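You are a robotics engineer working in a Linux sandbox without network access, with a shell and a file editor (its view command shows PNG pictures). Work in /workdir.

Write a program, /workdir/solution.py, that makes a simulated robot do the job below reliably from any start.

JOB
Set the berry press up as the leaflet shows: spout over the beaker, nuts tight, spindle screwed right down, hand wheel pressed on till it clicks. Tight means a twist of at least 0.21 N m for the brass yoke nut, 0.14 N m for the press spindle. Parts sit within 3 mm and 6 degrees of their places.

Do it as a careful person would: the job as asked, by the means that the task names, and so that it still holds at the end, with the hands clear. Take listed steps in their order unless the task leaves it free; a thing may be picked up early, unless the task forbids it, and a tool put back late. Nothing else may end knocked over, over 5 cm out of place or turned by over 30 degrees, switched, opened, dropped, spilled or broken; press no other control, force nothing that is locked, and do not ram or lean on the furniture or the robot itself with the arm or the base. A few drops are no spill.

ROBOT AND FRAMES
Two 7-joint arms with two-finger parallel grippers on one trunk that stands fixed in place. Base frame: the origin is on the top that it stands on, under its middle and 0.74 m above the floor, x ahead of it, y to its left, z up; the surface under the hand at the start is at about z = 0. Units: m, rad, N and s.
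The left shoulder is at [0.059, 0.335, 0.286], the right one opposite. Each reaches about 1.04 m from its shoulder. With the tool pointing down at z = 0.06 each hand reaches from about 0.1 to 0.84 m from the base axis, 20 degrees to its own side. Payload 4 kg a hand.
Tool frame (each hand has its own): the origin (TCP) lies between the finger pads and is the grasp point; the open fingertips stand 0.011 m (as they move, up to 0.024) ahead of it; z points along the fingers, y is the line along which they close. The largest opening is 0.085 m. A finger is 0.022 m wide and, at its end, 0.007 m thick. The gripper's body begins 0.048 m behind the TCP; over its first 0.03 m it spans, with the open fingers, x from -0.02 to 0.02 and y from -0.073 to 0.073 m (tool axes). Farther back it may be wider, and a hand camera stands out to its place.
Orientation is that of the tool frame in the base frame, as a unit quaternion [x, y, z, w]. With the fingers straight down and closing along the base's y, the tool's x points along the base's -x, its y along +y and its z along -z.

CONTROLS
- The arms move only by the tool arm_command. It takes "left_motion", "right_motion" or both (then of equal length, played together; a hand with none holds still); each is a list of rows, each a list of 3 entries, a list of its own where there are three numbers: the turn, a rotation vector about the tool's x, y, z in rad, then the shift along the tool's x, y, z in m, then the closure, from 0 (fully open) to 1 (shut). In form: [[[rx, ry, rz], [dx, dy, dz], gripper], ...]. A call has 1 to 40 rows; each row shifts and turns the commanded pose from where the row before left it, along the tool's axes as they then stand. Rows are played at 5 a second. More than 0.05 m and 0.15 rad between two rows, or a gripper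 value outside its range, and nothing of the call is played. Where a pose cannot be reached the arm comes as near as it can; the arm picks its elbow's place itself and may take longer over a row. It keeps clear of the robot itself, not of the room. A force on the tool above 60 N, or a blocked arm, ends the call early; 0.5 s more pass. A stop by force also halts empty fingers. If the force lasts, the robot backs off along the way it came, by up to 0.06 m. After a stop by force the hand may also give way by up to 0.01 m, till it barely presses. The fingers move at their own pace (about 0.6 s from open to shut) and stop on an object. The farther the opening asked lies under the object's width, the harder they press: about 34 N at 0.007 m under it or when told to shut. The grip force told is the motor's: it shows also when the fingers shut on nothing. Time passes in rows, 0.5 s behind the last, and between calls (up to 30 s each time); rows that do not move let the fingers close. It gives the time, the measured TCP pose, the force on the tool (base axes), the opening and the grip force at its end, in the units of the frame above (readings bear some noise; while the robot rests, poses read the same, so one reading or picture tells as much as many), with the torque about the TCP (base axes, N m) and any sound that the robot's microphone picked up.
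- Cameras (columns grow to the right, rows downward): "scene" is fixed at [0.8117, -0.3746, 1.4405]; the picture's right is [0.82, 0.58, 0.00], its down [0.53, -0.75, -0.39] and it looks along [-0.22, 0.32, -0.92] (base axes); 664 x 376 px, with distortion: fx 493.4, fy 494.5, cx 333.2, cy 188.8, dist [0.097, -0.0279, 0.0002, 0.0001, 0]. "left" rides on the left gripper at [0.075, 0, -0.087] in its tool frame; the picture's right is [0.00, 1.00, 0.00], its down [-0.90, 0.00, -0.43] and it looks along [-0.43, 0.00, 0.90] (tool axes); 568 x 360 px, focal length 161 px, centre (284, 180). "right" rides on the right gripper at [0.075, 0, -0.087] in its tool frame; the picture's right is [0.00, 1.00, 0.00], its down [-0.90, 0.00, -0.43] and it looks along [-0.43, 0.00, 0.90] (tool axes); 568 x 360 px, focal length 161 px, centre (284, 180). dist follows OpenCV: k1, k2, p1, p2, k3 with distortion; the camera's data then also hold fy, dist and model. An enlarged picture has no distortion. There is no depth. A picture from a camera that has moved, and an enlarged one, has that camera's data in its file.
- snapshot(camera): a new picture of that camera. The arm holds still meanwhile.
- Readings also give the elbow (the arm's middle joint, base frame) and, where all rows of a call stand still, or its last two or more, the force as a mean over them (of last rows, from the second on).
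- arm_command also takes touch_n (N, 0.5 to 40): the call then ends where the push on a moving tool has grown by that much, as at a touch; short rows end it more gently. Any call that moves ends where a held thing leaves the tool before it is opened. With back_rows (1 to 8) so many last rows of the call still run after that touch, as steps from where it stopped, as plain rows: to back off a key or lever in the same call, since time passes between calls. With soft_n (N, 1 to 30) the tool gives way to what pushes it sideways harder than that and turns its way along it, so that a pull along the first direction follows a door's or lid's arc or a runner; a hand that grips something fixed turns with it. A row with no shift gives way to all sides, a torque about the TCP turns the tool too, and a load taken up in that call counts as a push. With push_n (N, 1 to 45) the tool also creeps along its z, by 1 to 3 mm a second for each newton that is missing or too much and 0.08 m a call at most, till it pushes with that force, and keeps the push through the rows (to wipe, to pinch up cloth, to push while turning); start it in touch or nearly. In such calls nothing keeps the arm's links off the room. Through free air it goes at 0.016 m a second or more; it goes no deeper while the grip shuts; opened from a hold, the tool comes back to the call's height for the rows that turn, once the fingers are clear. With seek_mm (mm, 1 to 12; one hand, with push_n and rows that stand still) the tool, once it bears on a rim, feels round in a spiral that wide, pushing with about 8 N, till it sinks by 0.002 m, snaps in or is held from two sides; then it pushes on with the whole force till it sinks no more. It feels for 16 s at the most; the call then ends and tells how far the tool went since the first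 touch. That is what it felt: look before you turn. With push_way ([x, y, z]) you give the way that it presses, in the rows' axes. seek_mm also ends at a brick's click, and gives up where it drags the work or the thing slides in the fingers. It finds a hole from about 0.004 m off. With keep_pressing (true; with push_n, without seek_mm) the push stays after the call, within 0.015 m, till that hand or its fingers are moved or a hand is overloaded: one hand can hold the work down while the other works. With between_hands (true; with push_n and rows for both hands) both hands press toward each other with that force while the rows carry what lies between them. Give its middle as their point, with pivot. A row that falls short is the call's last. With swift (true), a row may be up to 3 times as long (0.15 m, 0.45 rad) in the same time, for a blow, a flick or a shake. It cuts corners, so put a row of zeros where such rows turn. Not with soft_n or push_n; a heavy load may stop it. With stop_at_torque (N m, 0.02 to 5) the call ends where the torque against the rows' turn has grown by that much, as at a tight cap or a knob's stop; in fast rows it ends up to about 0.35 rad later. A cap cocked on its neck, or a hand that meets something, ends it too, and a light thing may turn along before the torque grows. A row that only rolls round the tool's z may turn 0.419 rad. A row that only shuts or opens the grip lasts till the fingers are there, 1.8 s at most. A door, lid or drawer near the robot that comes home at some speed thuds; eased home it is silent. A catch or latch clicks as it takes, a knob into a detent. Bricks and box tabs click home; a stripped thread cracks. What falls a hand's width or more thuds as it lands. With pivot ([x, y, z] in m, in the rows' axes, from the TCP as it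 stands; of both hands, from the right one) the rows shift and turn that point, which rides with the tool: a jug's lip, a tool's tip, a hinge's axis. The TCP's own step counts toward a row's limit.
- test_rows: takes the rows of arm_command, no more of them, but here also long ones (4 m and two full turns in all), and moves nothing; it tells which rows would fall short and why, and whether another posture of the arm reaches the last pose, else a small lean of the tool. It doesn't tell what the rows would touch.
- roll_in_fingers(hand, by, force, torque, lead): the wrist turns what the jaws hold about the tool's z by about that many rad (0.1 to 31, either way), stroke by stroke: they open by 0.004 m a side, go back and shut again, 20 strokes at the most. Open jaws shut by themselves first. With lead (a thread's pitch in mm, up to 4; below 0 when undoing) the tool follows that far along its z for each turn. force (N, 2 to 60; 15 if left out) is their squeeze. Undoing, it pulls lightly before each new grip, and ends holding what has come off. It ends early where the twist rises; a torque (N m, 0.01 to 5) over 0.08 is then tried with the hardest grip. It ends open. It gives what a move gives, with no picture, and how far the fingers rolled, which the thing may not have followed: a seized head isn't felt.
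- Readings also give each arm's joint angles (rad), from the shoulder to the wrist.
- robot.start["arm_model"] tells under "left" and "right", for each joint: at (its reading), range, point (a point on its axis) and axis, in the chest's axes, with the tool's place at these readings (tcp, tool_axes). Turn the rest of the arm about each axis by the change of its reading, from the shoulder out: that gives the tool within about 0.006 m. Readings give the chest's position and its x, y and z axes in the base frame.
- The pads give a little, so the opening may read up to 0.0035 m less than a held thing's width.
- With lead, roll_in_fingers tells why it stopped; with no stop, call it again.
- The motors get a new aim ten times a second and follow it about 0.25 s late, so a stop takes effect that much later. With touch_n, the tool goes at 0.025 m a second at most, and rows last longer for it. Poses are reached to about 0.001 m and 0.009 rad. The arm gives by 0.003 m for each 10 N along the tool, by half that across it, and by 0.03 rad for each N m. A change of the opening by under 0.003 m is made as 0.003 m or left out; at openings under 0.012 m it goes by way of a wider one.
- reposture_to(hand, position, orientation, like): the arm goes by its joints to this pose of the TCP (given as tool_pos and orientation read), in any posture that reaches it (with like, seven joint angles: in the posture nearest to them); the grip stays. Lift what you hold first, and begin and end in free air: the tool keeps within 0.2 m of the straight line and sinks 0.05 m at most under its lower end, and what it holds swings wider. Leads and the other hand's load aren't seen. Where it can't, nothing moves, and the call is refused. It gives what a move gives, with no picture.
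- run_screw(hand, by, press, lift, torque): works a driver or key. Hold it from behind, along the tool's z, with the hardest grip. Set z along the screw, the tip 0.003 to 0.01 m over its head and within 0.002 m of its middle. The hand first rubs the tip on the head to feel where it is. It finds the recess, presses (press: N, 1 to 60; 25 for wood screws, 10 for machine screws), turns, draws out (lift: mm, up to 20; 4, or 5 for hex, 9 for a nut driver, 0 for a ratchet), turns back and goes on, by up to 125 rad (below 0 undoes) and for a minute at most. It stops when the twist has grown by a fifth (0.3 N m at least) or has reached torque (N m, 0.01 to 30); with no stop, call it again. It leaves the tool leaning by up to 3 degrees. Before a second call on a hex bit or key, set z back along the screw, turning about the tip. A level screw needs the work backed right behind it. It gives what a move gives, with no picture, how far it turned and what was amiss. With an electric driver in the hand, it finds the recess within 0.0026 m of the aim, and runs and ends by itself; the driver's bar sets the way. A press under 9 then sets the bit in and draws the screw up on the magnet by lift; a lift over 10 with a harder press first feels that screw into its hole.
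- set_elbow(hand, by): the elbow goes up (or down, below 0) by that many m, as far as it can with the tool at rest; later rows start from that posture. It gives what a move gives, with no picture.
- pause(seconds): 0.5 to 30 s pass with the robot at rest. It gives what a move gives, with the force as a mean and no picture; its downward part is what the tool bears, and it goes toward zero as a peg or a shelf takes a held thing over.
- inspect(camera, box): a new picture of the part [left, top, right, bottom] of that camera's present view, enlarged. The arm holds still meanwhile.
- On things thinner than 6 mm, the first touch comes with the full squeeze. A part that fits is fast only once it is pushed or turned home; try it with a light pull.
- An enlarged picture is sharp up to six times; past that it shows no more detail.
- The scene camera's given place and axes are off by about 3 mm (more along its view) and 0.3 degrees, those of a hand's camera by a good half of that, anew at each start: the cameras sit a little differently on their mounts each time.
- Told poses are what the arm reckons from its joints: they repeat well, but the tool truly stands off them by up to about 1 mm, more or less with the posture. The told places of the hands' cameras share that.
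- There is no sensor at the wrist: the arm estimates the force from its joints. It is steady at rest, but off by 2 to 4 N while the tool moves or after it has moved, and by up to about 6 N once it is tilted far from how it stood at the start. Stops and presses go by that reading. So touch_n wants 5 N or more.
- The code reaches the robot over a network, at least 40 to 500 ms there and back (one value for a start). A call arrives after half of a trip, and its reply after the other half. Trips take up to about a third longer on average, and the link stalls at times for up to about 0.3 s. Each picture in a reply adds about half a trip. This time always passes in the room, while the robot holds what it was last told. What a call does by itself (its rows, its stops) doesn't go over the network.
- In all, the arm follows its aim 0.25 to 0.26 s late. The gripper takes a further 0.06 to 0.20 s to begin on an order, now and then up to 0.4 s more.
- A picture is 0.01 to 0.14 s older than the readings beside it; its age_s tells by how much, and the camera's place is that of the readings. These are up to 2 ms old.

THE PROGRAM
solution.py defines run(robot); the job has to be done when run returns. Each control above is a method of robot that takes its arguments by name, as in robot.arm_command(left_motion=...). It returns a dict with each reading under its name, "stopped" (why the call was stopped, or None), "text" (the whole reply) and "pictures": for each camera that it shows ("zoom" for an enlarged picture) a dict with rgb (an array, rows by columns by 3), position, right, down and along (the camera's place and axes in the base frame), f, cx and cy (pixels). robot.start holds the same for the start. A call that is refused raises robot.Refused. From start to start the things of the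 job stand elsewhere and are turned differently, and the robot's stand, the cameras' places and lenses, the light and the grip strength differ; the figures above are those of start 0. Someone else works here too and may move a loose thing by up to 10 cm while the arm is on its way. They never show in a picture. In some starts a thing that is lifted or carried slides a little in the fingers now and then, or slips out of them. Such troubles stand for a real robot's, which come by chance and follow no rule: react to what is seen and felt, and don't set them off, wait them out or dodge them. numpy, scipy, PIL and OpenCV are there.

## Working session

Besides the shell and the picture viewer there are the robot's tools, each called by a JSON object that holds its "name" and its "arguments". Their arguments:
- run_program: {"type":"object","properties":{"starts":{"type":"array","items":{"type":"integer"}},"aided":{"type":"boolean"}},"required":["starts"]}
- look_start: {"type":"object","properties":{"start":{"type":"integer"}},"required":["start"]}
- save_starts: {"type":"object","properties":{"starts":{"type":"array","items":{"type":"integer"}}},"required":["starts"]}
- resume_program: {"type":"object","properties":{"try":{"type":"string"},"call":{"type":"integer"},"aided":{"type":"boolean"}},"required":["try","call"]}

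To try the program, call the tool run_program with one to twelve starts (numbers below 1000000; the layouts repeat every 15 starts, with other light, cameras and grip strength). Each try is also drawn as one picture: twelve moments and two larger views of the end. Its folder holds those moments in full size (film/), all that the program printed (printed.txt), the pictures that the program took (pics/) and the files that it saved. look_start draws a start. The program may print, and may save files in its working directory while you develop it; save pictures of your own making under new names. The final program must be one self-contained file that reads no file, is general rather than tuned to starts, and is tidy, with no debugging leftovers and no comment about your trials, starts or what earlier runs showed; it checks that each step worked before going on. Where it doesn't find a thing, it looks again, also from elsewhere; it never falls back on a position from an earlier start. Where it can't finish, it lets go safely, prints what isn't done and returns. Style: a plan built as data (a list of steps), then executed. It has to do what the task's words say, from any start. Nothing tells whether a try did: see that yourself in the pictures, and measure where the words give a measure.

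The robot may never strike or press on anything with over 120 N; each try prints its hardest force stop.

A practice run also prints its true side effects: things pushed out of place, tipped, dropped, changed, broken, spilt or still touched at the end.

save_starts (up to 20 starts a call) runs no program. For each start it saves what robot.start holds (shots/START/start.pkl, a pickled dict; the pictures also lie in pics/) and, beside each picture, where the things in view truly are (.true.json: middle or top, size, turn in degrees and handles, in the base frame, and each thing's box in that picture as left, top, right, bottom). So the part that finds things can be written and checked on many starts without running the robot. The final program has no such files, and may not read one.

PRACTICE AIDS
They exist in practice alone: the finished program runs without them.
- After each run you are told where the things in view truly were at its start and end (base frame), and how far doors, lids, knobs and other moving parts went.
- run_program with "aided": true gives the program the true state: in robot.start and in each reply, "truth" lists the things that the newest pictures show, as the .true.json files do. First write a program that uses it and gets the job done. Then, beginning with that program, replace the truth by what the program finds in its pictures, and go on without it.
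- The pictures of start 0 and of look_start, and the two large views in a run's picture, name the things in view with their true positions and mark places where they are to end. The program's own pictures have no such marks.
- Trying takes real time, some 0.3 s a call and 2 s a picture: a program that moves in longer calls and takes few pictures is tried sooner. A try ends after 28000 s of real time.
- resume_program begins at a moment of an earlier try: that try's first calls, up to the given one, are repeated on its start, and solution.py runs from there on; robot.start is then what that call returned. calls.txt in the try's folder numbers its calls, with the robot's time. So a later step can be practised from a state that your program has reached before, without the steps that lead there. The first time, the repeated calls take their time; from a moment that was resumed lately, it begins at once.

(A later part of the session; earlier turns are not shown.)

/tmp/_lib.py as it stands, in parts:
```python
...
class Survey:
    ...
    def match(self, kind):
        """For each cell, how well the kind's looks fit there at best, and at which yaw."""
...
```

```bash
cd /workdir && cat src/f_room.py dev/harness.py dev/build.sh dev/show.py
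```

```text
# ---------------------------------------------------------------------------------------------
# The room: where a hand may go, and by which route
# ---------------------------------------------------------------------------------------------

HOVER = 0.09
ROOMY, NARROW = 0.025, 0.008


class Room:
    def __init__(self, arms):
        self.arms = arms
        self.things = [Thing(ROBOT_FEET, np.eye(4))]

    def obstacles(self, arm, *left_out):
        return ([thing for thing in self.things if thing is not arm.load and thing not in left_out]
                + [other.body() for other in self.arms if other is not arm])

    @staticmethod
    def clearance(balls, obstacles):
        """For each set of balls, the least gap to the obstacles; the table may be come closer to."""
        points, radii = balls[..., :3], balls[..., 3]
        gaps = np.minimum(10 * (points[..., 2] - radii - 0.0012), 0.05)
        for thing in obstacles:
            middle = carry(thing.pose, [[0, 0, thing.kind.height / 2]])[0]
            near = ((points - middle) ** 2).sum(-1) < (np.hypot(thing.kind.radius, thing.kind.height / 2) + 0.1) ** 2
            if near.any():
                gaps[near] = np.minimum(gaps[near], thing.distance(points[near]) - radii[near])
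        return gaps.min(-1)

    def costs(self, arm, poses, opening, obstacles, backs=(0.0,), lifts=(), least=0.002):
        """How awkward each pose of the tool is, with its way out backwards and upwards; inf where it won't do."""
        stances = arm.stance(poses)
        ease = arm.ease(stances)
        costs = np.full(ease.shape, np.inf)
        fit = (ease > 0) & (poses[..., 2, 2] < -0.4)
        poses = poses[fit]
        if len(poses):
            shifted = np.array([poses @ at(z=-back) for back in backs] + [raised(poses, lift) for lift in lifts])
            gap = self.clearance(placed(shifted, hand_balls(opening)), obstacles).min(0)
            gap = np.minimum(gap, self.clearance(link_balls(arm.shoulder, arm.elbow(poses), arm.wrist(poses)),
                                                 obstacles) - 0.01)
            costs[fit] = np.where(gap > least, 0.06 * arm.twist(stances[fit]) ** 2 + 0.8 * np.exp(-gap / 0.008)
                                  + 0.3 * np.exp(-ease[fit] / 0.025), np.inf)
        return costs

    def trace(self, arm, angles, stances, balls, obstacles, want):
        """The joint angles at the end of a path, if it keeps a gap of want, or about what its ends have."""
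        path = np.vstack([stances[0], between(stances, 0.015, 0.12)])
        poses = tool_pose(path)
        ease = arm.ease(path)
        if ease.min() < min(0.0, ease[0] - 0.003, ease[-1] - 0.003):
            return None
        aside = [norm(path[:, :2] - end[:2], axis=1) + 0.04 * norm(path[:, 3:] - end[3:], axis=1) for end in path[[0, -1]]]

        def keeps(gaps, want):
            needs = [0.8 * min(gap, want) - 0.002 + 0.15 * far for gap, far in zip(gaps[[0, -1]], aside)]
            return (gaps >= np.minimum(want, np.minimum(*needs))).all() and gaps[-1] > -0.002

        if not keeps(self.clearance(placed(poses, balls), obstacles), want):
            return None
        tracked = arm.chain.track(angles, poses)
        if tracked is None or not keeps(self.clearance(link_balls(arm.shoulder, *tracked[1:]), obstacles), want):
            return None
        return tracked[0][-1]

    def routes(self, arm, angles, start, end, balls, obstacles):
        """Clear routes between two stances, each with the joint angles at its end; short and roomy ones first."""
        ways = [[start, end]]
        for height in (0.16, 0.22, 0.28, 0.34, 0.4, 0.46):
            up, down = (arm.within_reach(np.r_[s[:2], max(s[2], height), s[3:]]) for s in (start, end))
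            ways += [[start, up, down, end], [start, up, end], [start, down, end]]
            for x, y in ((0.26, 0.0), (0.4, 0.0), (0.4, 0.18), (0.4, -0.18), (0.55, 0.1 * arm.side), (0.38, 0.36 * arm.side)):
                first, last = (np.r_[x, y, height, s[3:]] for s in (start, end))
                ways += [[start, up, (first + last) / 2, down, end], [start, first, last, down, end],
                         [start, up, first, last, end], [start, (first + last) / 2, end]]
        ways.sort(key=lambda way: norm(np.diff(way, axis=0) * [1, 1, 1, 0.1, 0.1, 0.05], axis=1).sum())
        for want in (ROOMY, NARROW):
            for way in ways:
                after = self.trace(arm, angles, way, balls, obstacles, want)
                if after is not None:
                    yield way[1:], after

    @staticmethod
    def outline(opening, load=None, held=None):
        balls = hand_balls(opening)
        return np.vstack([balls, placed(held, load.kind.balls)]) if load else balls

    def travel(self, arm, stance):
        """Move an arm, with what it holds, to a stance."""
        opening = arm.opening if arm.load else max(arm.opening, (1 - arm.closure) * FULL_OPENING)
        routes = self.routes(arm, arm.angles, arm.present(), stance, self.outline(opening, arm.load, arm.held),
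                             self.obstacles(arm))
        for route, _ in itertools.islice(routes, 12):
            if arm.can_follow(route):
                return arm.follow(route, 0.03 if arm.load else 0.045)
        raise Trouble(f"the {arm.name} arm has no free route")

    def choose_rest(self, arm, frame):
        """A stance in which the arm is out of the way."""
        bearings = arm.side * np.radians(np.arange(-30, 26, 5))
        stances = np.array([[*(arm.shoulder[:2] + 0.33 * np.array([np.cos(b), np.sin(b)])), 0.38, 0, 0, b]
                            for b in bearings])
        poses = tool_pose(stances)
        balls = np.concatenate([placed(poses, hand_balls(FULL_OPENING)),
                                link_balls(arm.shoulder, arm.elbow(poses), arm.wrist(poses))], 1)
        arm.rest = stances[(10 * self.clearance(balls, self.things) + norm(stances[:, :2] - frame[:2, 3], axis=1)).argmax()]

    def viewpoints(self, arm, spot, distance):
        """Stances from which the camera sees a spot from about that far, the handiest first."""
        turns = lattice(rz=np.radians(np.arange(0, 360, 20)))[:, None] + lattice(ry=np.radians([0, 15, -15, 30, 45]))
        poses = at(*spot) @ rigid(turns * [0, 0, 0, 0, 0, 1]) @ rigid(turns * [0, 0, 0, 0, 1, 0])
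        poses = poses.reshape(-1, 4, 4) @ DOWN @ at(x=-0.05, z=0.087 - distance)
        costs = self.costs(arm, poses, FULL_OPENING, self.obstacles(arm), least=ROOMY) + 1 + poses[:, 2, 2]
        return [(costs[i], arm.stance(poses[i])) for i in costs.argsort() if costs[i] < np.inf]


@dataclass(eq=False)
class Way:
    """One way to move a part: the arm, the grip, the part's turn about its axis, and where it is to stand."""
    cost: float
    arm: Arm
    grip: Grip
    turn: np.ndarray
    goal: np.ndarray

    def grasp(self, thing):
        return thing.pose @ self.turn @ self.grip.pose


class Planner:
    """Chooses arms and grips to take one thing from where it is to somewhere else."""

    def __init__(self, room, thing):
        self.room, self.thing, self.kind = room, thing, thing.kind
        self.turns = rigid(lattice(rz=self.kind.turns))
        self.obstacles = {arm: room.obstacles(arm, thing) for arm in room.arms}

    def costs(self, arm, pose, grips, fitting=False):
        """Costs by grip and by turn, to take the thing from a pose or to put it there."""
        poses = pose @ self.turns @ np.array([grip.pose for grip in grips])[:, None]
        openings = np.array([grip.width + 0.01 if fitting else grip.gap for grip in grips])
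        costs = np.empty(poses.shape[:2])
        for opening in set(openings):
            costs[openings == opening] = self.room.costs(arm, poses[openings == opening], opening, self.obstacles[arm],
                                                         (0, 0.015, 0.03, 0.05), (0.02, 0.04))
        return costs + np.array([grip.cost for grip in grips])[:, None] / 2

    def ways(self, start, goal, fitting):
        grips = [grip for grip in self.kind.grips if grip.seats or not fitting]
        ways = []
        for arm in self.room.arms:
            takes, puts = self.costs(arm, start, grips), self.costs(arm, goal, grips, fitting)
            for grip, take, put in zip(grips, takes, puts):
                ways += [Way(take[i] + put[j], arm, grip, self.turns[i], goal @ self.turns[j])
                         for i in take.argsort()[:3] for j in put.argsort()[:3] if take[i] + put[j] < np.inf]
        return sorted(ways, key=lambda way: way.cost)

    def works(self, way, above):
        """Whether routes exist for the whole of a way."""
        arm, grip, room = way.arm, way.grip, self.room
        grasp = arm.stance(way.grasp(self.thing))
        goal = arm.stance(way.goal @ grip.pose)
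        hover = arm.within_reach(arm.stance(tool_pose(grasp) @ at(z=-HOVER), grasp[5]))
        lift, over = (arm.within_reach(s + [0, 0, up, 0, 0, 0]) for s, up in ((grasp, HOVER), (goal, above)))
        loaded = room.outline(grip.width, self.thing, inverse(grip.pose))
        angles = arm.angles
        for start, end, balls, then in ((arm.present(), hover, hand_balls(FULL_OPENING), [grasp, lift]),
                                        (lift, over, loaded, [goal])):
            _, angles = next(room.routes(arm, angles, start, end, balls, self.obstacles[arm]), (None, None))
            if angles is not None:
                angles = room.trace(arm, angles, [end, *then], np.array([[0, 0, -0.15, 0.0]]), self.obstacles[arm], NARROW)
            if angles is None:
                return False
        return True

    def first_that_works(self, ways, above, barred):
        ways = [way for way in ways if not any(norm(way.grasp(self.thing) - pose) < 0.02 for pose in barred)]
        return next((way for way in ways[:6] + ways[6:60:9] if self.works(way, above)), None)

    def direct(self, seat, above, barred):
        return self.first_that_works(self.ways(self.thing.pose, seat, True), above, barred)

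    def aside(self, seat, spots, barred):
        """A way to a free spot of the table from which the thing can be taken to its seat."""
        ground = LYING if self.kind is SPINDLE else np.eye(4)
        middle = at(x=-0.048) if self.kind is SPINDLE else np.eye(4)
        yaws = [0.0] if self.kind.round and self.kind is not SPINDLE else np.radians(np.arange(0, 360, 45))
        grips = [grip for grip in self.kind.grips if grip.seats]
        puts = {arm: self.costs(arm, seat, grips, True).min(1) for arm in self.room.arms}
        for some in np.array_split(spots, max(len(spots) // 3, 1)):
            ways = []
            for spot, yaw in itertools.product(some, yaws):
                goal = at(*spot, yaw=yaw) @ middle @ ground
                onward = min((self.costs(arm, goal, grips).min(1) + put).min() for arm, put in puts.items())
                if onward < np.inf:
                    ways += [replace(way, cost=way.cost + onward) for way in self.ways(self.thing.pose, goal, False)[:2]]
            way = self.first_that_works(sorted(ways, key=lambda way: way.cost), HOVER, barred)
            if way:
                return way
        return None




# ================= development harness (not part of the final program) =================
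import pickle, time, traceback, sys
np.set_printoptions(precision=4, suppress=True, linewidth=200)
_S = dict(job=None, n=0, calls=0, truth=[])
_KINDS = {k: v for k, v in list(globals().items()) if isinstance(v, Kind)}
def _kname(kind): return next(k for k, v in _KINDS.items() if v is kind)
def _log(*a):
    j = _S['job']
    with open('log.txt', 'a') as f: print(f"[{_S['calls']:3d} {j.readings['t'] if j else 0:6.1f}]", *a, file=f)
import builtins
def print(*a, **k):
    if k: return builtins.print(*a, **k)
    _log('PRINT', *a)
    if not a[0].startswith(('done', 'NOT')): builtins.print(_S.get('step'), *a)
class _Proxy:
    def __init__(s, robot, start): s._r = robot; s.start = start; s.Refused = robot.Refused
    def __getattr__(s, name):
        def call(**k):
            _S['calls'] += 1
            r = getattr(s._r, name)(**k)
            if r.get('truth'): _S['truth'] = r['truth']
            extra = [l for l in r['text'].split('\n') if not l.startswith(('left_', 'right_', 'chest', 't:')) and 'joints allow a turn' not in l]
            if name == 'test_rows':
                if 'every row is in reach' not in r: _log('TEST', r['text'][:300].replace('\n', ' | '))
            elif name not in ('inspect', 'snapshot') and (extra or r['stopped']):
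                extra = [l.replace('the force on the tool changed by as much as was asked', 'TOUCH').split('; the commanded pose')[0] for l in extra]
                h = k.get('hand') or ('left' if 'left_motion' in k else 'right')
                _log('  said', name, h[0], ' | '.join(extra)[:260], 'F', r[h + '_wrist_force'], 'z', r[h + '_tool_pos'][2])
            return r
        return call
def _pack(v): return dict(png=cv2.imencode('.png', v.rgb)[1], focal=v.focal, centre=v.centre, bend=v.bend, camera=v.camera, tool=v.tool, opening=v.opening, screens=[(_kname(t.kind), t.pose) for t in v.screens])
def _save(tag, views, **k):
    _S['n'] += 1
    pickle.dump(dict(tag=tag, views=[_pack(v) for v in views], truth=_S['truth'], **k), open(f"fit{_S['n']:03d}.pkl", 'wb'))
    return _S['n']
def _err(kind, pose):
    c = carry(pose, [[0, {FRAME: -0.035, PAN: -0.0135}.get(kind, 0), kind.height / 2]])[0]
    ts = [t for t in _S['truth'] if t['name'].split()[-1] == kind.name.split()[-1]]
    if not ts: return ''
    t = min(ts, key=lambda t: norm(t['centre'] - c))
    a = '' if kind.round else ' yaw %.1f' % np.degrees(wrap((yaw_of(pose) - np.radians(t['yaw'])) * len(kind.turns)) / len(kind.turns))
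    return f"err {np.round((c - t['centre']) * 1000, 1)}{a} tilt {np.degrees(lean_of(pose)):.1f}/{t['tilt']}"
def _caller():
    n = sys._getframe(2).f_code.co_name
    return 'locate' if n == 'fit_loose' else n
def _wrap_fit(name):
    f = globals()[name]
    def g(views, thing, *a, **k):
        _S['depth'] = _S.get('depth', 0) + 1
        pose, s = f(views, thing, *a, **k); _S['depth'] -= 1
        if not _S['depth']:
            n = _save(name, views, kind=_kname(thing.kind), guess=thing.pose, pose=pose, support=s, step=_S.get('step'), caller=_caller())
            _log(f"  fit{n} {_caller()} {thing.kind.name} s={s:.2f} moved {np.round((pose[:3,3]-thing.pose[:3,3])*1000,1)} {np.degrees(norm(turn_of(inverse(pose)@thing.pose))):.1f}deg", _err(thing.kind, pose))
        return pose, s
    globals()[name] = g
for _n in ('fit_standing', 'fit_pan', 'fit_lying'): _wrap_fit(_n)
_look = Arm.look
def _look2(s, *a, **k): _S['view'] = _look(s, *a, **k); return _S['view']
Arm.look = _look2
_ml = measure_load
def measure_load(arm, *a, **k):
    before, held = arm.load.pose, arm.held; ok = _ml(arm, *a, **k)
    n = _save('load', [_S['view']], kind=_kname(arm.load.kind), guess=before, pose=arm.load.pose, ok=ok, step=_S.get('step'), caller='load', nominal=inverse(arm.grip.pose))
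    p = at(z=fingertip(arm.opening) - .008); d = inverse(p) @ arm.held @ arm.grip.pose @ p
    _log(f"  fit{n} load {arm.load.kind.name} ok={ok} open {arm.opening:.4f} off {np.round(d[:3,3]*1000,1)} {np.degrees(turn_of(d)).round(1)}", _err(arm.load.kind, arm.load.pose))
    return ok
_fp = Job.find_parts
def _fp2(s, survey):
    _fp(s, survey); n = _save('survey', survey.views, things={k: t.pose for k, t in s.parts.items()}, fixtures=[t.pose for t in s.fixtures])
    _log('survey', n, 'wall', s.fixtures[2].pose[:2, 3], np.degrees(yaw_of(s.fixtures[2].pose)).round(1))
    for k, t in s.parts.items(): _log('    ', k, t.pose[:2, 3], _err(t.kind, t.pose))
Job.find_parts = _fp2
_take = Job.take
def _take2(s, way, thing):
    _log(f"take {thing.kind.name} {way.arm.name} cost {way.cost:.2f} grasp {way.arm.stance(way.grasp(thing))} goal {way.arm.stance(way.goal @ way.grip.pose)}")
    _take(s, way, thing); _log(f"  held {way.arm.opening:.4f} F {way.arm.reading('wrist_force')}")
Job.take = _take2
_lg = Job.let_go
def _lg2(arm):
    if arm.load: _log(f"  let go at z {arm.load.pose[2,3]:.4f} F {arm.reading('wrist_force')}")
    _lg(arm)
Job.let_go = staticmethod(_lg2)
_sink = Arm.sink
def _sink2(s, *a, **k):
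    hit = _sink(s, *a, **k); _log(f"  sank hit={hit} z {(s.load.pose if s.load else s.pose)[2,3]:.4f}"); return hit
Arm.sink = _sink2
_fh = Job.free_hands
def _fh2(s):
    if sys.exc_info()[0]: _log('TROUBLE', ''.join(traceback.format_exc().splitlines(True)[-7:]))
    _fh(s)
Job.free_hands = _fh2
_co = carry_out
def carry_out(step, job):
    i = PLAN.index(step) if False else [s is step for s in _FULL].index(True); _S['step'] = i
    pickle.dump(dict(parts={k: (t.pose, t.fitted, t.examined) for k, t in job.parts.items()}, fixtures=[(_kname(t.kind), t.pose) for t in job.fixtures], ground=job.free_ground,
                     arms=[(a.lens, a.rest, a.closure) for a in job.arms], start={k: job.start[k] for k in ('arm_model', 'chest position', 'chest axes')}, calls=_S['calls'], step=i), open(f'state{i}.pkl', 'wb'))
    _log(f'STEP {i} {step.words} (real {time.time() - _S["t0"]:.0f})')
    _co(step, job)
_FULL = list(PLAN)
_init = Job.__init__
def _init2(s, robot): _init(s, robot); _S['job'] = s
Job.__init__ = _init2
_run = run
def run(robot):
    _S.update(t0=time.time(), n=0, calls=0); start = dict(robot.start); first = 0
    if _RESUME:
        st = pickle.load(open(_RESUME, 'rb')); start.update(st['start']); first = st['step']; _S['calls'] = st['calls']
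        def ready(s):
            s.fixtures = [Thing(_KINDS[k], p) for k, p in st['fixtures']]
            s.parts = {k: Thing(PARTS[k], *v) for k, v in st['parts'].items()}
            s.room.things = s.fixtures + list(s.parts.values()); s.free_ground = st['ground']
            for a, v in zip(s.arms, st['arms']): a.lens, a.rest, a.closure = v
        Job.get_ready = ready
    PLAN[:] = _FULL[first:_LAST]
    _run(_Proxy(robot, start)); _log(f'END (real {time.time() - _S["t0"]:.0f})')
#!/bin/bash
# build.sh final | build.sh dev [LAST_STEP_EXCL [STATE_FILE]]
cd /workdir; cat src/[a-y]_*.py > /tmp/sol.py
if [ "$1" != final ]; then cat dev/harness.py >> /tmp/sol.py; echo "_LAST=${2:-99}; _RESUME='$3'" >> /tmp/sol.py; fi
cp /tmp/sol.py solution.py; python3 -c "import solution" && wc -l solution.py
# show.py cols scale run:n[:model] ...
exec(open('/workdir/dev/lib.py').read())
ims=[]
for a in sys.argv[3:]:
    run,n,*m=a.split(':'); f=fit_of(run,int(n)); K=KINDS[f['kind']]
    for v in f['views'][:2]:
        im=overlay(v,f['pose'],eval(m[0]) if m else K.edges,float(sys.argv[2])); cv2.putText(im,a,(4,16),0,.5,(255,0,0),1); ims.append(im)
tile(ims,int(sys.argv[1]))
```

```bash
cd /workdir && ls runs | tail -30; F='cut -c1-190'; cat runs/023_start46/log.txt | $F | grep -v "sank\|File \|~~~\|\^^^\|^$\|raise \|^    " | sed -n 1,200p
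```

```text
017_start0
018_start4
019_start4
020_start0
021_start0
021_start3
022_start31
022_start32
022_start34
022_start35
022_start36
022_start37
022_start38
022_start39
022_start40
022_start41
022_start42
022_start43
023_start46
023_start47
023_start48
023_start49
023_start50
023_start51
023_start52
023_start53
023_start54
023_start55
023_start56
023_start57
[ 30   45.7]   fit1 shift_frame press frame s=0.64 moved [-0.7 -0.7  0. ] 0.9deg err [-1.  -0.7 -0.2] yaw -1.0 tilt 0.0/0
[ 30   45.7]   fit2 find_parts juice pan s=0.15 moved [-1.3 -1.7 -1.4] 0.0deg err [ 1.5 -0.4 -1.9] yaw -1.5 tilt 0.0/0
[ 30   45.7] survey 3 wall [0.508 0.446] -0.6
[ 30   45.7]      frame [ 0.4862 -0.0047] err [-1.  -0.7 -0.2] yaw -1.0 tilt 0.0/0
[ 30   45.7]      yoke [0.161 0.124] err [ 0. -1.  0.] yaw 0.5 tilt 0.0/0
[ 30   45.7]      basket [ 0.516 -0.233] err [-1.   0.  -0.5] tilt 0.0/0
[ 30   45.7]      wheel [0.917 0.097] err [-1.  -3.  -0.5] tilt 0.0/0
[ 30   45.7]      pan [ 0.1897 -0.1287] err [ 1.5 -0.4 -1.9] yaw -1.5 tilt 0.0/0
[ 30   45.7]      holder [0.73 0.04] 
[ 30   45.7]      plate [ 0.68  -0.275] err [-1. -1.  0.] tilt 0.0/0
[ 30   45.7]      block [ 0.74  -0.152] err [-1.   1.   0.2] tilt 0.0/0
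[ 30   45.7]      beaker [ 0.568 -0.131] err [ 1.  -1.  -0.5] tilt 0.0/0
[ 30   45.7]      first nut [ 0.372 -0.123] err [ 0.  -1.  -0.5] tilt 0.0/0
[ 30   45.7]      second nut [0.335 0.036] err [ 1.  -1.  -0.5] tilt 0.0/0
[ 30   45.7]      spindle [0.698 0.132] err [3.8 4.2 1.8] tilt 84.5/78
[ 30   45.7] STEP 0 stand the beaker in its ring (real 78)
[ 30   45.7] take beaker right cost 0.08 grasp [ 0.568  -0.131   0.0493 -0.     -0.      0.5236] goal [ 0.4831  0.0833  0.0643 -0.     -0.      1.3438]
[ 33   60.1]   fit4 locate beaker s=0.99 moved [-1.1  1.5 -0.2] 0.0deg err [-0.1  0.5 -0.7] tilt 0.0/0
[ 35   62.5]   fit5 locate beaker s=0.93 moved [-0.1 -0.  -0.2] 0.0deg err [-0.1  0.5 -0.9] tilt 0.0/0
[ 41   74.6]   held 0.0500 F [-0.5  0.2 -0.4]
[ 44   78.9]   fit6 peek press frame s=0.85 moved [ 1.2  1.2 -0.4] 0.7deg err [-0.3  0.5 -0.6] yaw -0.3 tilt 0.0/0
[ 45   78.9]   fit7 load beaker ok=True open 0.0500 off [ 0.4  0.  -0. ] [ 0.1  0.1 -0. ] err [ 0.5 -0.  -0.6] tilt 0.5/1
[ 48   82.5]   fit8 load beaker ok=True open 0.0500 off [ 0.4 -0.   0.1] [ 0.2  0.1 -0. ] err [0.6 0.8 0.2] tilt 0.2/0
[ 53   87.6]   said arm_command r stopped in row 10 (right hand): TOUCH F [0.6, -1.3, 1.6] z 0.0643
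[ 53   90.7]   let go at z 0.0149 F [ 0.6 -1.3  1.6]
[ 56   94.6]   fit9 check_seat beaker s=0.95 moved [ 0.  -0.2 -0.3] 0.0deg err [0.2 0.3 0.2] tilt 0.0/0
[ 56   94.6] PRINT done: stand the beaker in its ring
[ 56   94.6] STEP 1 set the pan on the frame, spout over the beaker (real 156)
[ 58  100.4] take juice pan right cost 0.66 grasp [ 0.2229 -0.0854  0.0362 -0.     -0.      2.4864] goal [ 0.49   -0.0579  0.1156 -0.     -0.      0.0477]
[ 61  106.5]   fit10 locate juice pan s=0.97 moved [-2.2  1.5  2.5] 3.3deg err [-0.1  0.7  0.6] yaw 1.8 tilt 0.0/0
[ 63  108.9]   fit11 locate juice pan s=0.79 moved [ 0.  -0.2 -0.3] 0.5deg err [0.1 0.4 0.4] yaw 2.3 tilt 0.0/0
[ 69  120.6]   held 0.0040 F [ 0.6 -0.6 -2.3]
[ 72  127.2]   fit12 peek press frame s=0.74 moved [ 0.4  0.1 -0.1] 0.1deg err [ 0.1  0.6 -0.3] yaw -0.4 tilt 0.0/0
[ 73  127.2]   fit13 load juice pan ok=True open 0.0040 off [0.9 0.1 3.4] [-0.4  2.2  0.7] err [ 0.   1.8 -1. ] yaw 3.0 tilt 2.2/1
[ 76  132.5]   fit14 load juice pan ok=True open 0.0040 off [1.2 0.1 3.3] [-0.3  2.3  0.6] err [ 0.2  1.1 -1.7] yaw 2.8 tilt 0.4/2
[ 81  140.3]   let go at z 0.0769 F [-1.  -1.3  2.3]
[ 84  144.2]   fit15 check_seat juice pan s=0.79 moved [-0.1 -0.3  0.3] 1.3deg err [ 0.3 -0.2 -0.2] yaw 1.4 tilt 0.0/0
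[ 84  144.2] PRINT done: set the pan on the frame, spout over the beaker
[ 84  144.2] STEP 2 set the basket in the pan (real 237)
[ 86  148.2] take basket right cost 0.06 grasp [ 0.5059 -0.1951  0.0796 -0.     -0.      0.2618] goal [ 0.4759  0.034   0.1686 -0.     -0.      0.3079]
[ 89  153.7]   fit16 locate basket s=0.77 moved [ 1.6  0.2 -0.7] 0.0deg err [ 0.6  0.2 -1.2] tilt 0.0/0
[ 91  156.0]   fit17 locate basket s=0.80 moved [-0.1  0.1  0.1] 0.0deg err [ 0.6  0.3 -1.1] tilt 0.0/0
[ 97  167.7]   held 0.0060 F [-0.2  0.2 -2.8]
[100  170.7]   fit18 peek press frame s=0.89 moved [ 0.1 -0.4 -1. ] 0.1deg err [ 0.1  0.2 -1.2] yaw -0.2 tilt 0.0/0
[101  170.7]   fit19 load basket ok=True open 0.0060 off [ 0.3 -0.6  0.5] [ 0.2  0.  -0.1] err [ 0.5 -0.5 -1.4] tilt 0.2/0
[104  175.2]   fit20 load basket ok=True open 0.0060 off [ 0.3 -0.7  0.6] [ 0.2  0.1 -0.1] err [ 0.1  0.2 -0.5] tilt 0.3/0
[109  184.7]   let go at z 0.0887 F [-1.5 -0.9  3.6]
[112  189.0]   fit21 check_seat basket s=0.83 moved [0.1 0.7 0. ] 0.0deg err [-0.1  0.  -0.5] tilt 0.0/0
[112  189.0] PRINT done: set the basket in the pan
[112  189.0] STEP 3 lay the plate in the basket (real 308)
[114  193.4] take press plate right cost 0.22 grasp [ 0.68   -0.275   0.0384 -0.     -0.      0.    ] goal [ 0.4878 -0.0037  0.1774 -0.     -0.      0.8341]
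[118  198.4]   fit22 locate press plate s=1.00 moved [ 1.4  1.1 -0.2] 0.0deg err [ 0.4  0.1 -0.2] tilt 0.0/0
[120  200.8]   fit23 locate press plate s=0.96 moved [-0.1  0.2 -0.1] 0.0deg err [ 0.3  0.3 -0.3] tilt 0.0/0
[126  212.2]   held 0.0220 F [-1.2 -0.5 -0.9]
[129  216.1]   fit24 peek press frame s=0.92 moved [-0.6  0.4 -0.2] 0.1deg err [-0.6  0.6 -0.5] yaw -0.1 tilt 0.0/0
[130  216.1]   fit25 load press plate ok=True open 0.0220 off [-0.1 -0.   0.1] [ 0.  -0.2  0. ] err [-0.2  0.3  0.6] tilt 0.4/1
[133  218.9]   fit26 load press plate ok=True open 0.0220 off [-0.1 -0.1  0. ] [ 0.  -0.2  0. ] err [-0.2 -0.1 -0. ] tilt 0.2/0
[138  229.4]   let go at z 0.1388 F [-0.7 -1.1  6.5]
[142  235.0]   fit27 check_seat press plate s=1.00 moved [0.4 0.5 0. ] 0.0deg err [-0.4  0.2  0. ] tilt 0.0/0
[142  235.0] PRINT done: lay the plate in the basket
[142  235.0] STEP 4 set the block on the plate (real 373)
[144  239.1] take pressure block right cost 0.44 grasp [ 0.7392 -0.1522  0.0387 -0.     -0.0524  0.2618] goal [ 0.4865 -0.0038  0.1897 -0.     -0.0524  0.5739]
[147  243.4]   fit28 locate pressure block s=0.86 moved [ 1.1 -0.5 -0.6] 0.0deg err [ 0.1  0.5 -0.4] tilt 0.0/0
[149  245.8]   fit29 locate pressure block s=0.82 moved [-0.3  0.1 -0.4] 0.0deg err [-0.2  0.6 -0.9] tilt 0.0/0
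[155  257.4]   held 0.0380 F [-0.1 -0.9 -0.8]
[158  261.3]   fit30 peek press frame s=0.90 moved [-0.1 -0.4 -0.6] 0.1deg err [-0.6  0.2 -0.9] yaw -0.2 tilt 0.0/0
[159  261.3]   fit31 load pressure block ok=True open 0.0380 off [ 0.2 -0.   0.2] [-0.  -0.1 -0. ] err [-0.7 -0.3 -1.9] tilt 0.3/1
[162  264.2]   fit32 load pressure block ok=True open 0.0380 off [ 0.2 -0.   0.3] [-0.  -0.1 -0. ] err [-0.6 -0.6 -1.3] tilt 0.2/1
[167  273.2]   let go at z 0.1496 F [ 0.3 -1.3  3.6]
[170  277.1]   fit33 check_seat pressure block s=0.97 moved [-0.4  0.7 -0.4] 0.0deg err [ 0.7  0.9 -0.2] tilt 0.0/0
[170  277.1] PRINT done: set the block on the plate
[170  277.1] STEP 5 set the yoke on the posts (real 435)
[172  281.2] take yoke right cost 0.25 grasp [ 0.161   0.124   0.0269 -0.     -0.     -0.1309] goal [ 0.4871 -0.0038  0.2269 -0.     -0.      0.0493]
[175  286.2]   fit34 locate yoke s=0.81 moved [1.1 1.2 0.5] 0.5deg err [1.1 0.2 0.5] yaw -0.0 tilt 0.0/0
[177  288.6]   fit35 locate yoke s=0.78 moved [-0.  -0.1  0.2] 0.1deg err [1.1 0.  0.7] yaw -0.1 tilt 0.0/0
[180  297.0]   held 0.0300 F [ 0.3  0.5 -1.9]
[183  302.0]   fit36 peek press frame s=0.91 moved [ 0.7  0.  -0.7] 0.0deg err [ 0.1  0.2 -0.9] yaw -0.2 tilt 0.0/0
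[184  302.0]   fit37 load yoke ok=True open 0.0300 off [ 0.  -0.1  0.3] [-0.2  2.5  0. ] err [ 0.5  0.5 -0.9] yaw -0.3 tilt 2.9/1
[187  304.6]   fit38 load yoke ok=True open 0.0300 off [-0.  -0.1  0.4] [-0.2  2.5  0.1] err [ 0.4  0.4 -0. ] yaw -0.3 tilt 0.4/2
[192  309.8]   said arm_command r stopped in row 26 (right hand): TOUCH F [0.6, -1.1, -2.3] z 0.2293
[193  315.7]   said arm_command r the right tool went since the first touch: [-0.0015, -0.0006, -0.0009] F [8.0, 0.2, 5.0] z 0.2262
[193  332.9]   let go at z 0.1990 F [8.  0.2 5. ]
[197  338.6]   fit39 check_seat yoke s=0.69 moved [-0.6  0.1  0.4] 0.6deg err [1.1 0.3 0.4] yaw 0.3 tilt 0.0/0
[197  338.6] PRINT done: set the yoke on the posts
[197  338.6] STEP 6 start the first nut (real 551)
[199  342.5] take nut left cost 0.18 grasp [ 0.372  -0.123   0.0279 -0.     -0.     -1.0472] goal [ 0.4099 -0.0076  0.2514 -0.     -0.     -0.7359]
[202  348.3]   fit40 locate nut s=0.87 moved [-0.3  0.3  0.6] 0.0deg err [-0.3 -0.7  0.1] tilt 0.0/0
[204  350.7]   fit41 locate nut s=0.84 moved [ 0.3 -0.6  0.3] 0.0deg err [ 0.1 -1.3  0.4] tilt 0.0/0
[208  360.7]   held 0.0295 F [ 0.6  0.6 -1.4]
[211  365.0]   fit42 peek press frame s=0.91 moved [-0.4 -0.   0.1] 0.0deg err [-0.3  0.2 -0.1] yaw -0.2 tilt 0.0/0
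[212  365.0]   fit43 load nut ok=True open 0.0295 off [-0.3  0.  -0.1] [-0.  -0.1 -0. ] err [ 1.3 -0.6  0.7] tilt 0.3/1
[215  367.6]   fit44 load nut ok=True open 0.0295 off [-2.2  0.   2.1] [-0.1 -2.6 -0. ] err [-1.3  0.7 -2. ] tilt 2.1/0
[220  372.7]   said arm_command l stopped in row 8 (left hand): TOUCH F [-0.8, 1.6, -0.1] z 0.2578
[221  383.8]   let go at z 0.2213 F [-0.1  0.7  0.5]
[224  387.8]   fit45 check_seat nut s=0.79 moved [-0.2 -0.6  0.3] 0.0deg err [ 0.3 -0.2  0.3] tilt 0.0/0
[224  387.8] PRINT done: start the first nut
[224  387.8] STEP 7 tighten the first nut (real 629)
[227  390.5]   fit46 stand_over nut s=0.81 moved [0.3 0.1 0.5] 0.0deg err [ 0.6 -0.1  0.5] tilt 0.0/0
[231  396.2]   said roll_in_fingers l fingers rolled: 16.755 | strokes: 6 F [0.2, 1.4, 0.7] z 0.2487
[232  459.8]   said roll_in_fingers l fingers rolled: 15.708 | strokes: 6 F [-1.3, 3.1, 0.1] z 0.246
[233  531.5]   said roll_in_fingers l fingers rolled: 5.166 | strokes: 4 | stopped: the twist at the wrist rose to the torque asked for F [0.0, 0.8, 1.2] z 0.2448
[236  573.8]   fit47 check_seat nut s=0.69 moved [-0.7 -0.2  0.5] 0.0deg err [-0.  -0.3  1. ] tilt 0.0/0
[236  573.8] PRINT done: tighten the first nut
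[236  573.8] STEP 8 start the second nut (real 951)
[238  579.3] take nut right cost 0.25 grasp [ 0.335   0.036   0.0279 -0.     -0.      1.5708] goal [ 0.5653  0.0001  0.2514 -0.     -0.      0.0494]
[241  586.5]   fit48 locate nut s=0.79 moved [-0.7  1.9  0.7] 0.0deg err [0.3 0.9 0.2] tilt 0.0/0
[243  588.9]   fit49 locate nut s=0.90 moved [-0.3  0.1  0.4] 0.0deg err [0.  1.  0.6] tilt 0.0/0
[249  600.5]   held 0.0293 F [ 0.7 -0.8 -1. ]
[252  606.2]   fit50 peek press frame s=0.88 moved [ 0.2 -0.   0. ] 0.0deg err [ 0.8  0.1 -0.2] yaw -0.2 tilt 0.0/0
[253  606.2]   fit51 load nut ok=True open 0.0293 off [-0.4  0.1 -0.2] [ 0.  -0.3  0. ] err [ 0.7 -0.1  0.6] tilt 0.2/0
[256  608.8]   fit52 load nut ok=True open 0.0293 off [-0.3  0.1 -0.3] [-0.  -0.3 -0. ] err [ 1.3 -0.2  0.8] tilt 0.2/0
[261  614.0]   said arm_command r stopped in row 9 (right hand): TOUCH F [1.2, 0.1, -0.4] z 0.252
[261  616.5]   let go at z 0.2244 F [ 1.2  0.1 -0.4]
[264  620.4]   fit53 check_seat nut s=0.78 moved [0.3 0.1 0.4] 0.0deg err [0.8 0.1 0.4] tilt 0.0/0
[264  620.4] PRINT done: start the second nut
[264  620.4] STEP 9 tighten the second nut (real 1017)
[267  622.3]   fit54 stand_over nut s=0.84 moved [ 0.1 -0.2  0.3] 0.0deg err [ 0.9 -0.1  0.3] tilt 0.0/0
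[273  630.3]   said roll_in_fingers r fingers rolled: 15.01 | strokes: 6 F [0.8, -1.2, 1.3] z 0.2488
[274  692.3]   said roll_in_fingers r fingers rolled: 15.708 | strokes: 6 F [0.8, -1.9, 0.4] z 0.2471
[275  764.0]   said roll_in_fingers r fingers rolled: 6.964 | strokes: 5 | stopped: the twist at the wrist rose to the torque asked for F [-0.4, -0.2, 0.0] z 0.2453
[278  818.3]   fit55 check_seat nut s=0.87 moved [-0.1  0.7  0.5] 0.0deg err [0.8 0.6 1. ] tilt 0.0/0
[278  818.3] PRINT done: tighten the second nut
[278  818.3] STEP 10 stand the spindle in the yoke (real 1372)
[287  833.1]   fit56 locate spindle s=0.67 moved [-1.4 -4.6 -7.8] 7.7deg err [ 0.7 -0.7  0.1] tilt 77.0/78
[287  833.1]   fit57 examine spindle holder s=0.52 moved [-1.6  0.8 -1.3] 1.0deg err [ 0.4 -0.2 -1.3] yaw 0.2 tilt 0.0/0
[289  839.1] take spindle left cost 0.70 grasp [ 0.7134  0.1094  0.0312  0.0031 -0.2261 -0.8161] goal [ 0.53   -0.1899  0.0297 -0.     -0.096  -1.5708]
[292  850.2]   fit58 locate spindle s=0.42 moved [0.9 0.9 0.3] 4.9deg err [-1.4 -2.4  0.4] tilt 77.1/78
[292  850.2] PRINT   the spindle is not where it was seen
<run_path>.Lost: the spindle is not where it was seen
[322  886.7]   fit59 shift_frame press frame s=0.36 moved [ 0.2 -0.4  0. ] 1.3deg err [ 14.7 -21.2  -0.2] yaw -111.3 tilt 0.0/0
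[322  886.7] survey 60 wall [0.508 0.446] -0.6
[322  886.7]      frame [0.4675 0.0208] err [ 14.7 -21.2  -0.2] yaw -111.3 tilt 0.0/0
[322  886.7]      yoke [0.4678 0.0212] err [-18.2  25.2   0. ] yaw 69.1 tilt 0.0/0
[322  886.7]      basket [0.4682 0.0202] err [-19.8  23.2  -0.5] tilt 0.0/0
[322  886.7]      wheel [0.92 0.1 ] err [ 2.   0.  -0.5] tilt 0.0/0
[322  886.7]      pan [0.4676 0.0207] err [-6.7  6.1 -0.5] yaw -108.8 tilt 0.0/0
[322  886.7]      holder [0.728 0.04 ] 
[322  886.7]      plate [0.4684 0.0204] err [-18.6  23.4   0. ] tilt 0.0/0
[322  886.7]      block [0.4685 0.0214] err [-17.5  25.4   0.2] tilt 0.0/0
[322  886.7]      beaker [ 0.5512 -0.0069] err [ 68.2 -90.9   0.5] tilt 0.0/0
[322  886.7]      first nut [0.4917 0.0957] err [-73.3  95.7   0.5] tilt 0.0/0
[322  886.7]      second nut [ 0.4434 -0.0538] err [ 34.4 -45.8   0.5] tilt 0.0/0
[322  886.7]      spindle [0.698 0.135] err [ 3.8  7.2 -4.2] tilt 84.5/78
[328  901.6]   fit61 locate spindle s=0.80 moved [-1.4 -7.5 -2.2] 7.0deg err [ 0.7 -0.7 -0.9] tilt 77.8/78
[328  901.6]   fit62 examine spindle holder s=0.63 moved [ 0.7  0.4 -2.2] 0.1deg err [ 0.7 -0.6 -2.2] yaw 0.2 tilt 0.0/0
[330  907.6] take spindle left cost 0.70 grasp [ 0.713   0.11    0.0309  0.0026 -0.2656 -0.8175] goal [ 0.53   -0.189   0.0301 -0.     -0.1484 -1.5708]
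[333  918.6]   fit63 locate spindle s=0.68 moved [-0.2 -0.5  0.8] 0.7deg err [ 0.8 -1.1 -0.6] tilt 78.4/78
[335  921.2]   fit64 locate spindle s=0.71 moved [-0.1  0.1  0.2] 0.3deg err [ 0.7 -1.1 -0.6] tilt 78.6/78
[341  932.8]   held 0.0135 F [-0.4  0.8 -1.1]
[344  936.7]   fit65 load spindle ok=True open 0.0135 off [-0.   0.2 -0.4] [-0.   0.8  0.1] err [-0.3 -1.3 -0.4] tilt 83.7/84
[346  939.6]   said arm_command l stopped in row 11 (left hand): TOUCH F [-0.4, 0.9, 1.1] z 0.0296
[346  942.8]   let go at z 0.0059 F [-0.4  0.9  1.1]
[356  959.5]   fit66 locate spindle s=0.72 moved [ 1.2  1.2 -2.5] 0.4deg err [-0.   0.4 -1.8] tilt 84.7/84
[358  965.1] take spindle right cost 0.33 grasp [ 0.5307 -0.2543  0.0274  0.     -0.6926  1.5651] goal [ 0.4776  0.0099  0.2902 -0.      0.7854 -0.853 ]
[361  970.7]   fit67 locate spindle s=0.76 moved [-0.7  1.7  0.3] 0.2deg err [-0.9  2.  -1.7] tilt 84.8/84
[363  973.0]   fit68 locate spindle s=0.68 moved [ 1.1 -0.6  0.6] 0.7deg err [-0.1  1.4 -1.6] tilt 85.4/84
[369  984.5]   held 0.0272 F [-0.3 -0.2 -0.2]
[372  992.1]   fit69 peek yoke s=0.12 moved [-5.7 -0.3 -0. ] 0.0deg err [-22.9 -15.1  -0. ] yaw 47.1 tilt 0.0/0
[375  994.4]   fit70 peek yoke s=0.23 moved [-6.4 -1.1 -0.1] 0.0deg err [-23.6 -15.9  -0.1] yaw 47.1 tilt 0.0/0
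[375  994.4] PRINT   the place for the spindle is not where it was
<run_path>.Lost: the place for the spindle is not where it was
[378 1001.9]   fit71 load spindle ok=True open 0.0272 off [-0.  -0.  -0.1] [-0.   0.1  0. ] err [ 0.5  0.8 -1.4] tilt 84.2/83
[380 1007.8]   let go at z 0.0042 F [ 1.2 -0.5  4. ]
[410 1044.5]   fit72 shift_frame press frame s=0.25 moved [0.4 4.2 0. ] 0.2deg err [ 41.1 -18.   -0.3] yaw -124.1 tilt 0.0/0
[410 1044.5] survey 73 wall [0.508 0.446] -0.6
[410 1044.5]      frame [0.4776 0.0565] err [ 41.1 -18.   -0.3] yaw -124.1 tilt 0.0/0
[410 1044.5]      yoke [0.4778 0.0569] err [-7.2 20.9  0. ] yaw 56.4 tilt 0.0/0
[410 1044.5]      basket [0.4783 0.0561] err [-5.7 19.1 -0.5] tilt 0.0/0
[410 1044.5]      wheel [0.916 0.097] err [-2.  -3.  -0.5] tilt 0.0/0
[410 1044.5]      pan [0.4777 0.0564] err [11.   4.9 -0.5] yaw -121.5 tilt 0.0/0
[410 1044.5]      holder [0.728 0.04 ] 
[410 1044.5]      plate [0.4786 0.0563] err [-5.4 18.3  0. ] tilt 0.0/0
[410 1044.5]      block [0.4785 0.0572] err [-5.5 19.2  0.2] tilt 0.0/0
[410 1044.5]      beaker [0.5647 0.0427] err [116.7 -73.3   0.5] tilt 0.0/0
[410 1044.5]      first nut [0.4894 0.1344] err [-67.6  64.4   0.5] tilt 0.0/0
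[410 1044.5]      second nut [ 0.4658 -0.021 ] err [ 50.8 -25.    0.5] tilt 0.0/0
[410 1044.5]      spindle [ 0.5476 -0.1637] err [-4.2  3.8  0.8] tilt 84.5/84
[416 1058.2]   fit74 locate spindle s=0.69 moved [ 5.9 -4.2 -1.3] 2.6deg err [-0.1  0.5 -1.1] tilt 85.2/84
[418 1063.8] take spindle right cost 0.23 grasp [ 0.5073 -0.2494  0.0277  0.0005 -0.7014  1.0539] goal [ 0.4864  0.0448  0.2902 -0.      0.7854 -0.9533]
[421 1068.7]   fit75 locate spindle s=0.71 moved [ 0.3  1.4 -0.4] 0.4deg err [ 0.1  2.  -1.2] tilt 84.8/84
[423 1071.0]   fit76 locate spindle s=0.74 moved [ 0.  -0.5  0. ] 0.3deg err [-0.1  1.6 -1.4] tilt 85.0/84
[429 1082.7]   held 0.0272 F [ 1.6  0.6 -0.2]
[432 1089.9]   fit77 peek yoke s=0.21 moved [-6.7  5.9 -0. ] 0.0deg err [-13.9  26.9  -0. ] yaw 56.4 tilt 0.0/0
[435 1092.2]   fit78 peek yoke s=0.33 moved [7.5 7.6 0.1] 0.0deg err [ 0.3 28.6  0.1] yaw 56.4 tilt 0.0/0
[435 1092.2] PRINT   the place for the spindle is not where it was
<run_path>.Lost: the place for the spindle is not where it was
[438 1101.3]   fit79 load spindle ok=True open 0.0272 off [-0.3 -0.1 -0.2] [ 0.1  0.2 -0.3] err [-0.3  0.9 -1.2] tilt 84.7/83
[440 1104.3]   said arm_command r stopped in row 11 (right hand): TOUCH F [-1.4, -0.9, 3.1] z 0.0275
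[440 1107.7]   let go at z 0.0038 F [-1.4 -0.9  3.1]
[470 1146.9]   fit80 shift_frame press frame s=0.34 moved [3.9 4.4 0. ] 2.6deg err [  4.9 -41.6  -0.3] yaw 114.3 tilt 0.0/0
[470 1146.9] survey 81 wall [0.508 0.446] -0.6
[470 1146.9]      frame [0.4987 0.054 ] err [  4.9 -41.6  -0.3] yaw 114.3 tilt 0.0/0
[470 1146.9]      yoke [0.499  0.0536] err [14.  17.6  0. ] yaw -65.2 tilt 0.0/0
[470 1146.9]      basket [0.498  0.0536] err [13.  16.6 -0.5] tilt 0.0/0
[470 1146.9]      wheel [0.919 0.1  ] err [ 1.   0.  -0.5] tilt 0.0/0
[470 1146.9]      pan [0.4986 0.054 ] err [ 9.5 -6.  -0.5] yaw 116.9 tilt 0.0/0
[470 1146.9]      holder [0.728 0.04 ] 
[470 1146.9]      plate [0.498  0.0533] err [14.  15.3  0. ] tilt 0.0/0
[470 1146.9]      block [0.4989 0.0528] err [14.9 14.8  0.2] tilt 0.0/0
[470 1146.9]      beaker [ 0.4413 -0.0129] err [  -6.7 -128.9    0.5] tilt 0.0/0
```

```bash
cd /workdir && cat > dev/lg.sh <<'E'
#!/bin/bash
# lg.sh RUN FROM_CALL TO_CALL
awk -v a=$2 -v b=$3 '{ if (match($0,/^\[ *[0-9]+/)) n=substr($0,2,RLENGTH-1)+0; if (n>=a && n<=b) print }' /workdir/runs/$1/log.txt | cut -c1-${4:-175} | grep -v "sank\|File \|~~~\|\^^^\|^$\|raise \|^    \|\]      \|<run_path>\|PRINT done"
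E
chmod +x dev/lg.sh; for s in 50 51 52 53 54 57; do echo == $s; grep "PRINT   \|PRINT stop\|PRINT could" runs/023_start$s/log.txt | cut -c1-150; done
```

```text
== 50
[305  861.3] PRINT   the fingers missed the spindle
[345  930.2] PRINT   the left arm was stopped on its way: stopped in row 22 (left hand): the arm was blocked; the commanded pose is now the measured o
[359  962.5] PRINT   the fingers missed the spindle
== 51
[163  286.9] PRINT   the pressure block is not where it was seen
[210  363.4] PRINT   the place for the pressure block is not where it was
[212  367.7] PRINT stopped: the right arm was stopped on its way: stopped in row 15 (right hand): the force on the tool passed its limit at 60 N (the 
[214  370.1] PRINT could not bring the hands clear: the right arm was stopped on its way: stopped in row 4 (right hand): the force on the tool passed 
== 52
[232  558.0] PRINT   the nut did not come tight
[247  594.8] PRINT   the nut did not come tight
[262  632.8] PRINT   the nut did not come tight
[277  670.0] PRINT   the nut did not come tight
[292  708.4] PRINT   the nut did not come tight
[307  745.3] PRINT   the nut did not come tight
[307  745.3] PRINT stopped: the nut did not come tight
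== 53
[ 91  159.1] PRINT   the left arm was stopped on its way: stopped in row 14 (left hand): the held thing left the tool; the commanded pose is now the m
[ 98  169.8] PRINT   the juice pan is not where it was seen
[295  477.3] PRINT   the nut is not where it was put
[328  522.6] PRINT   the nut is not where it was put
== 54
[ 55   87.6] PRINT   the juice pan is not where it was seen
[ 90  141.0] PRINT   the right arm was stopped on its way: stopped in row 5 (right hand): the held thing left the tool; the commanded pose is now the 
[ 97  157.2] PRINT   the juice pan is not where it was seen
[368  939.4] PRINT   the right arm was stopped on its way: stopped in row 6 (right hand): the held thing left the tool; the commanded pose is now the 
[375  950.2] PRINT   the spindle is not where it was seen
[402  986.2] PRINT   the spindle is not where it was seen
[437 1034.2] PRINT   the spindle is not where it was seen
[465 1074.2] PRINT   the spindle is not where it was seen
[492 1111.1] PRINT   the spindle is not where it was seen
[492 1111.1] PRINT stopped: the spindle is not where it was seen
== 57
[ 53  100.3] PRINT   the juice pan is not where it was seen
[254  586.7] PRINT   the nut did not come tight
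[256  590.9] PRINT stopped: the right arm has no free route
[259  595.8] PRINT could not bring the hands clear: the right arm has no free route
```

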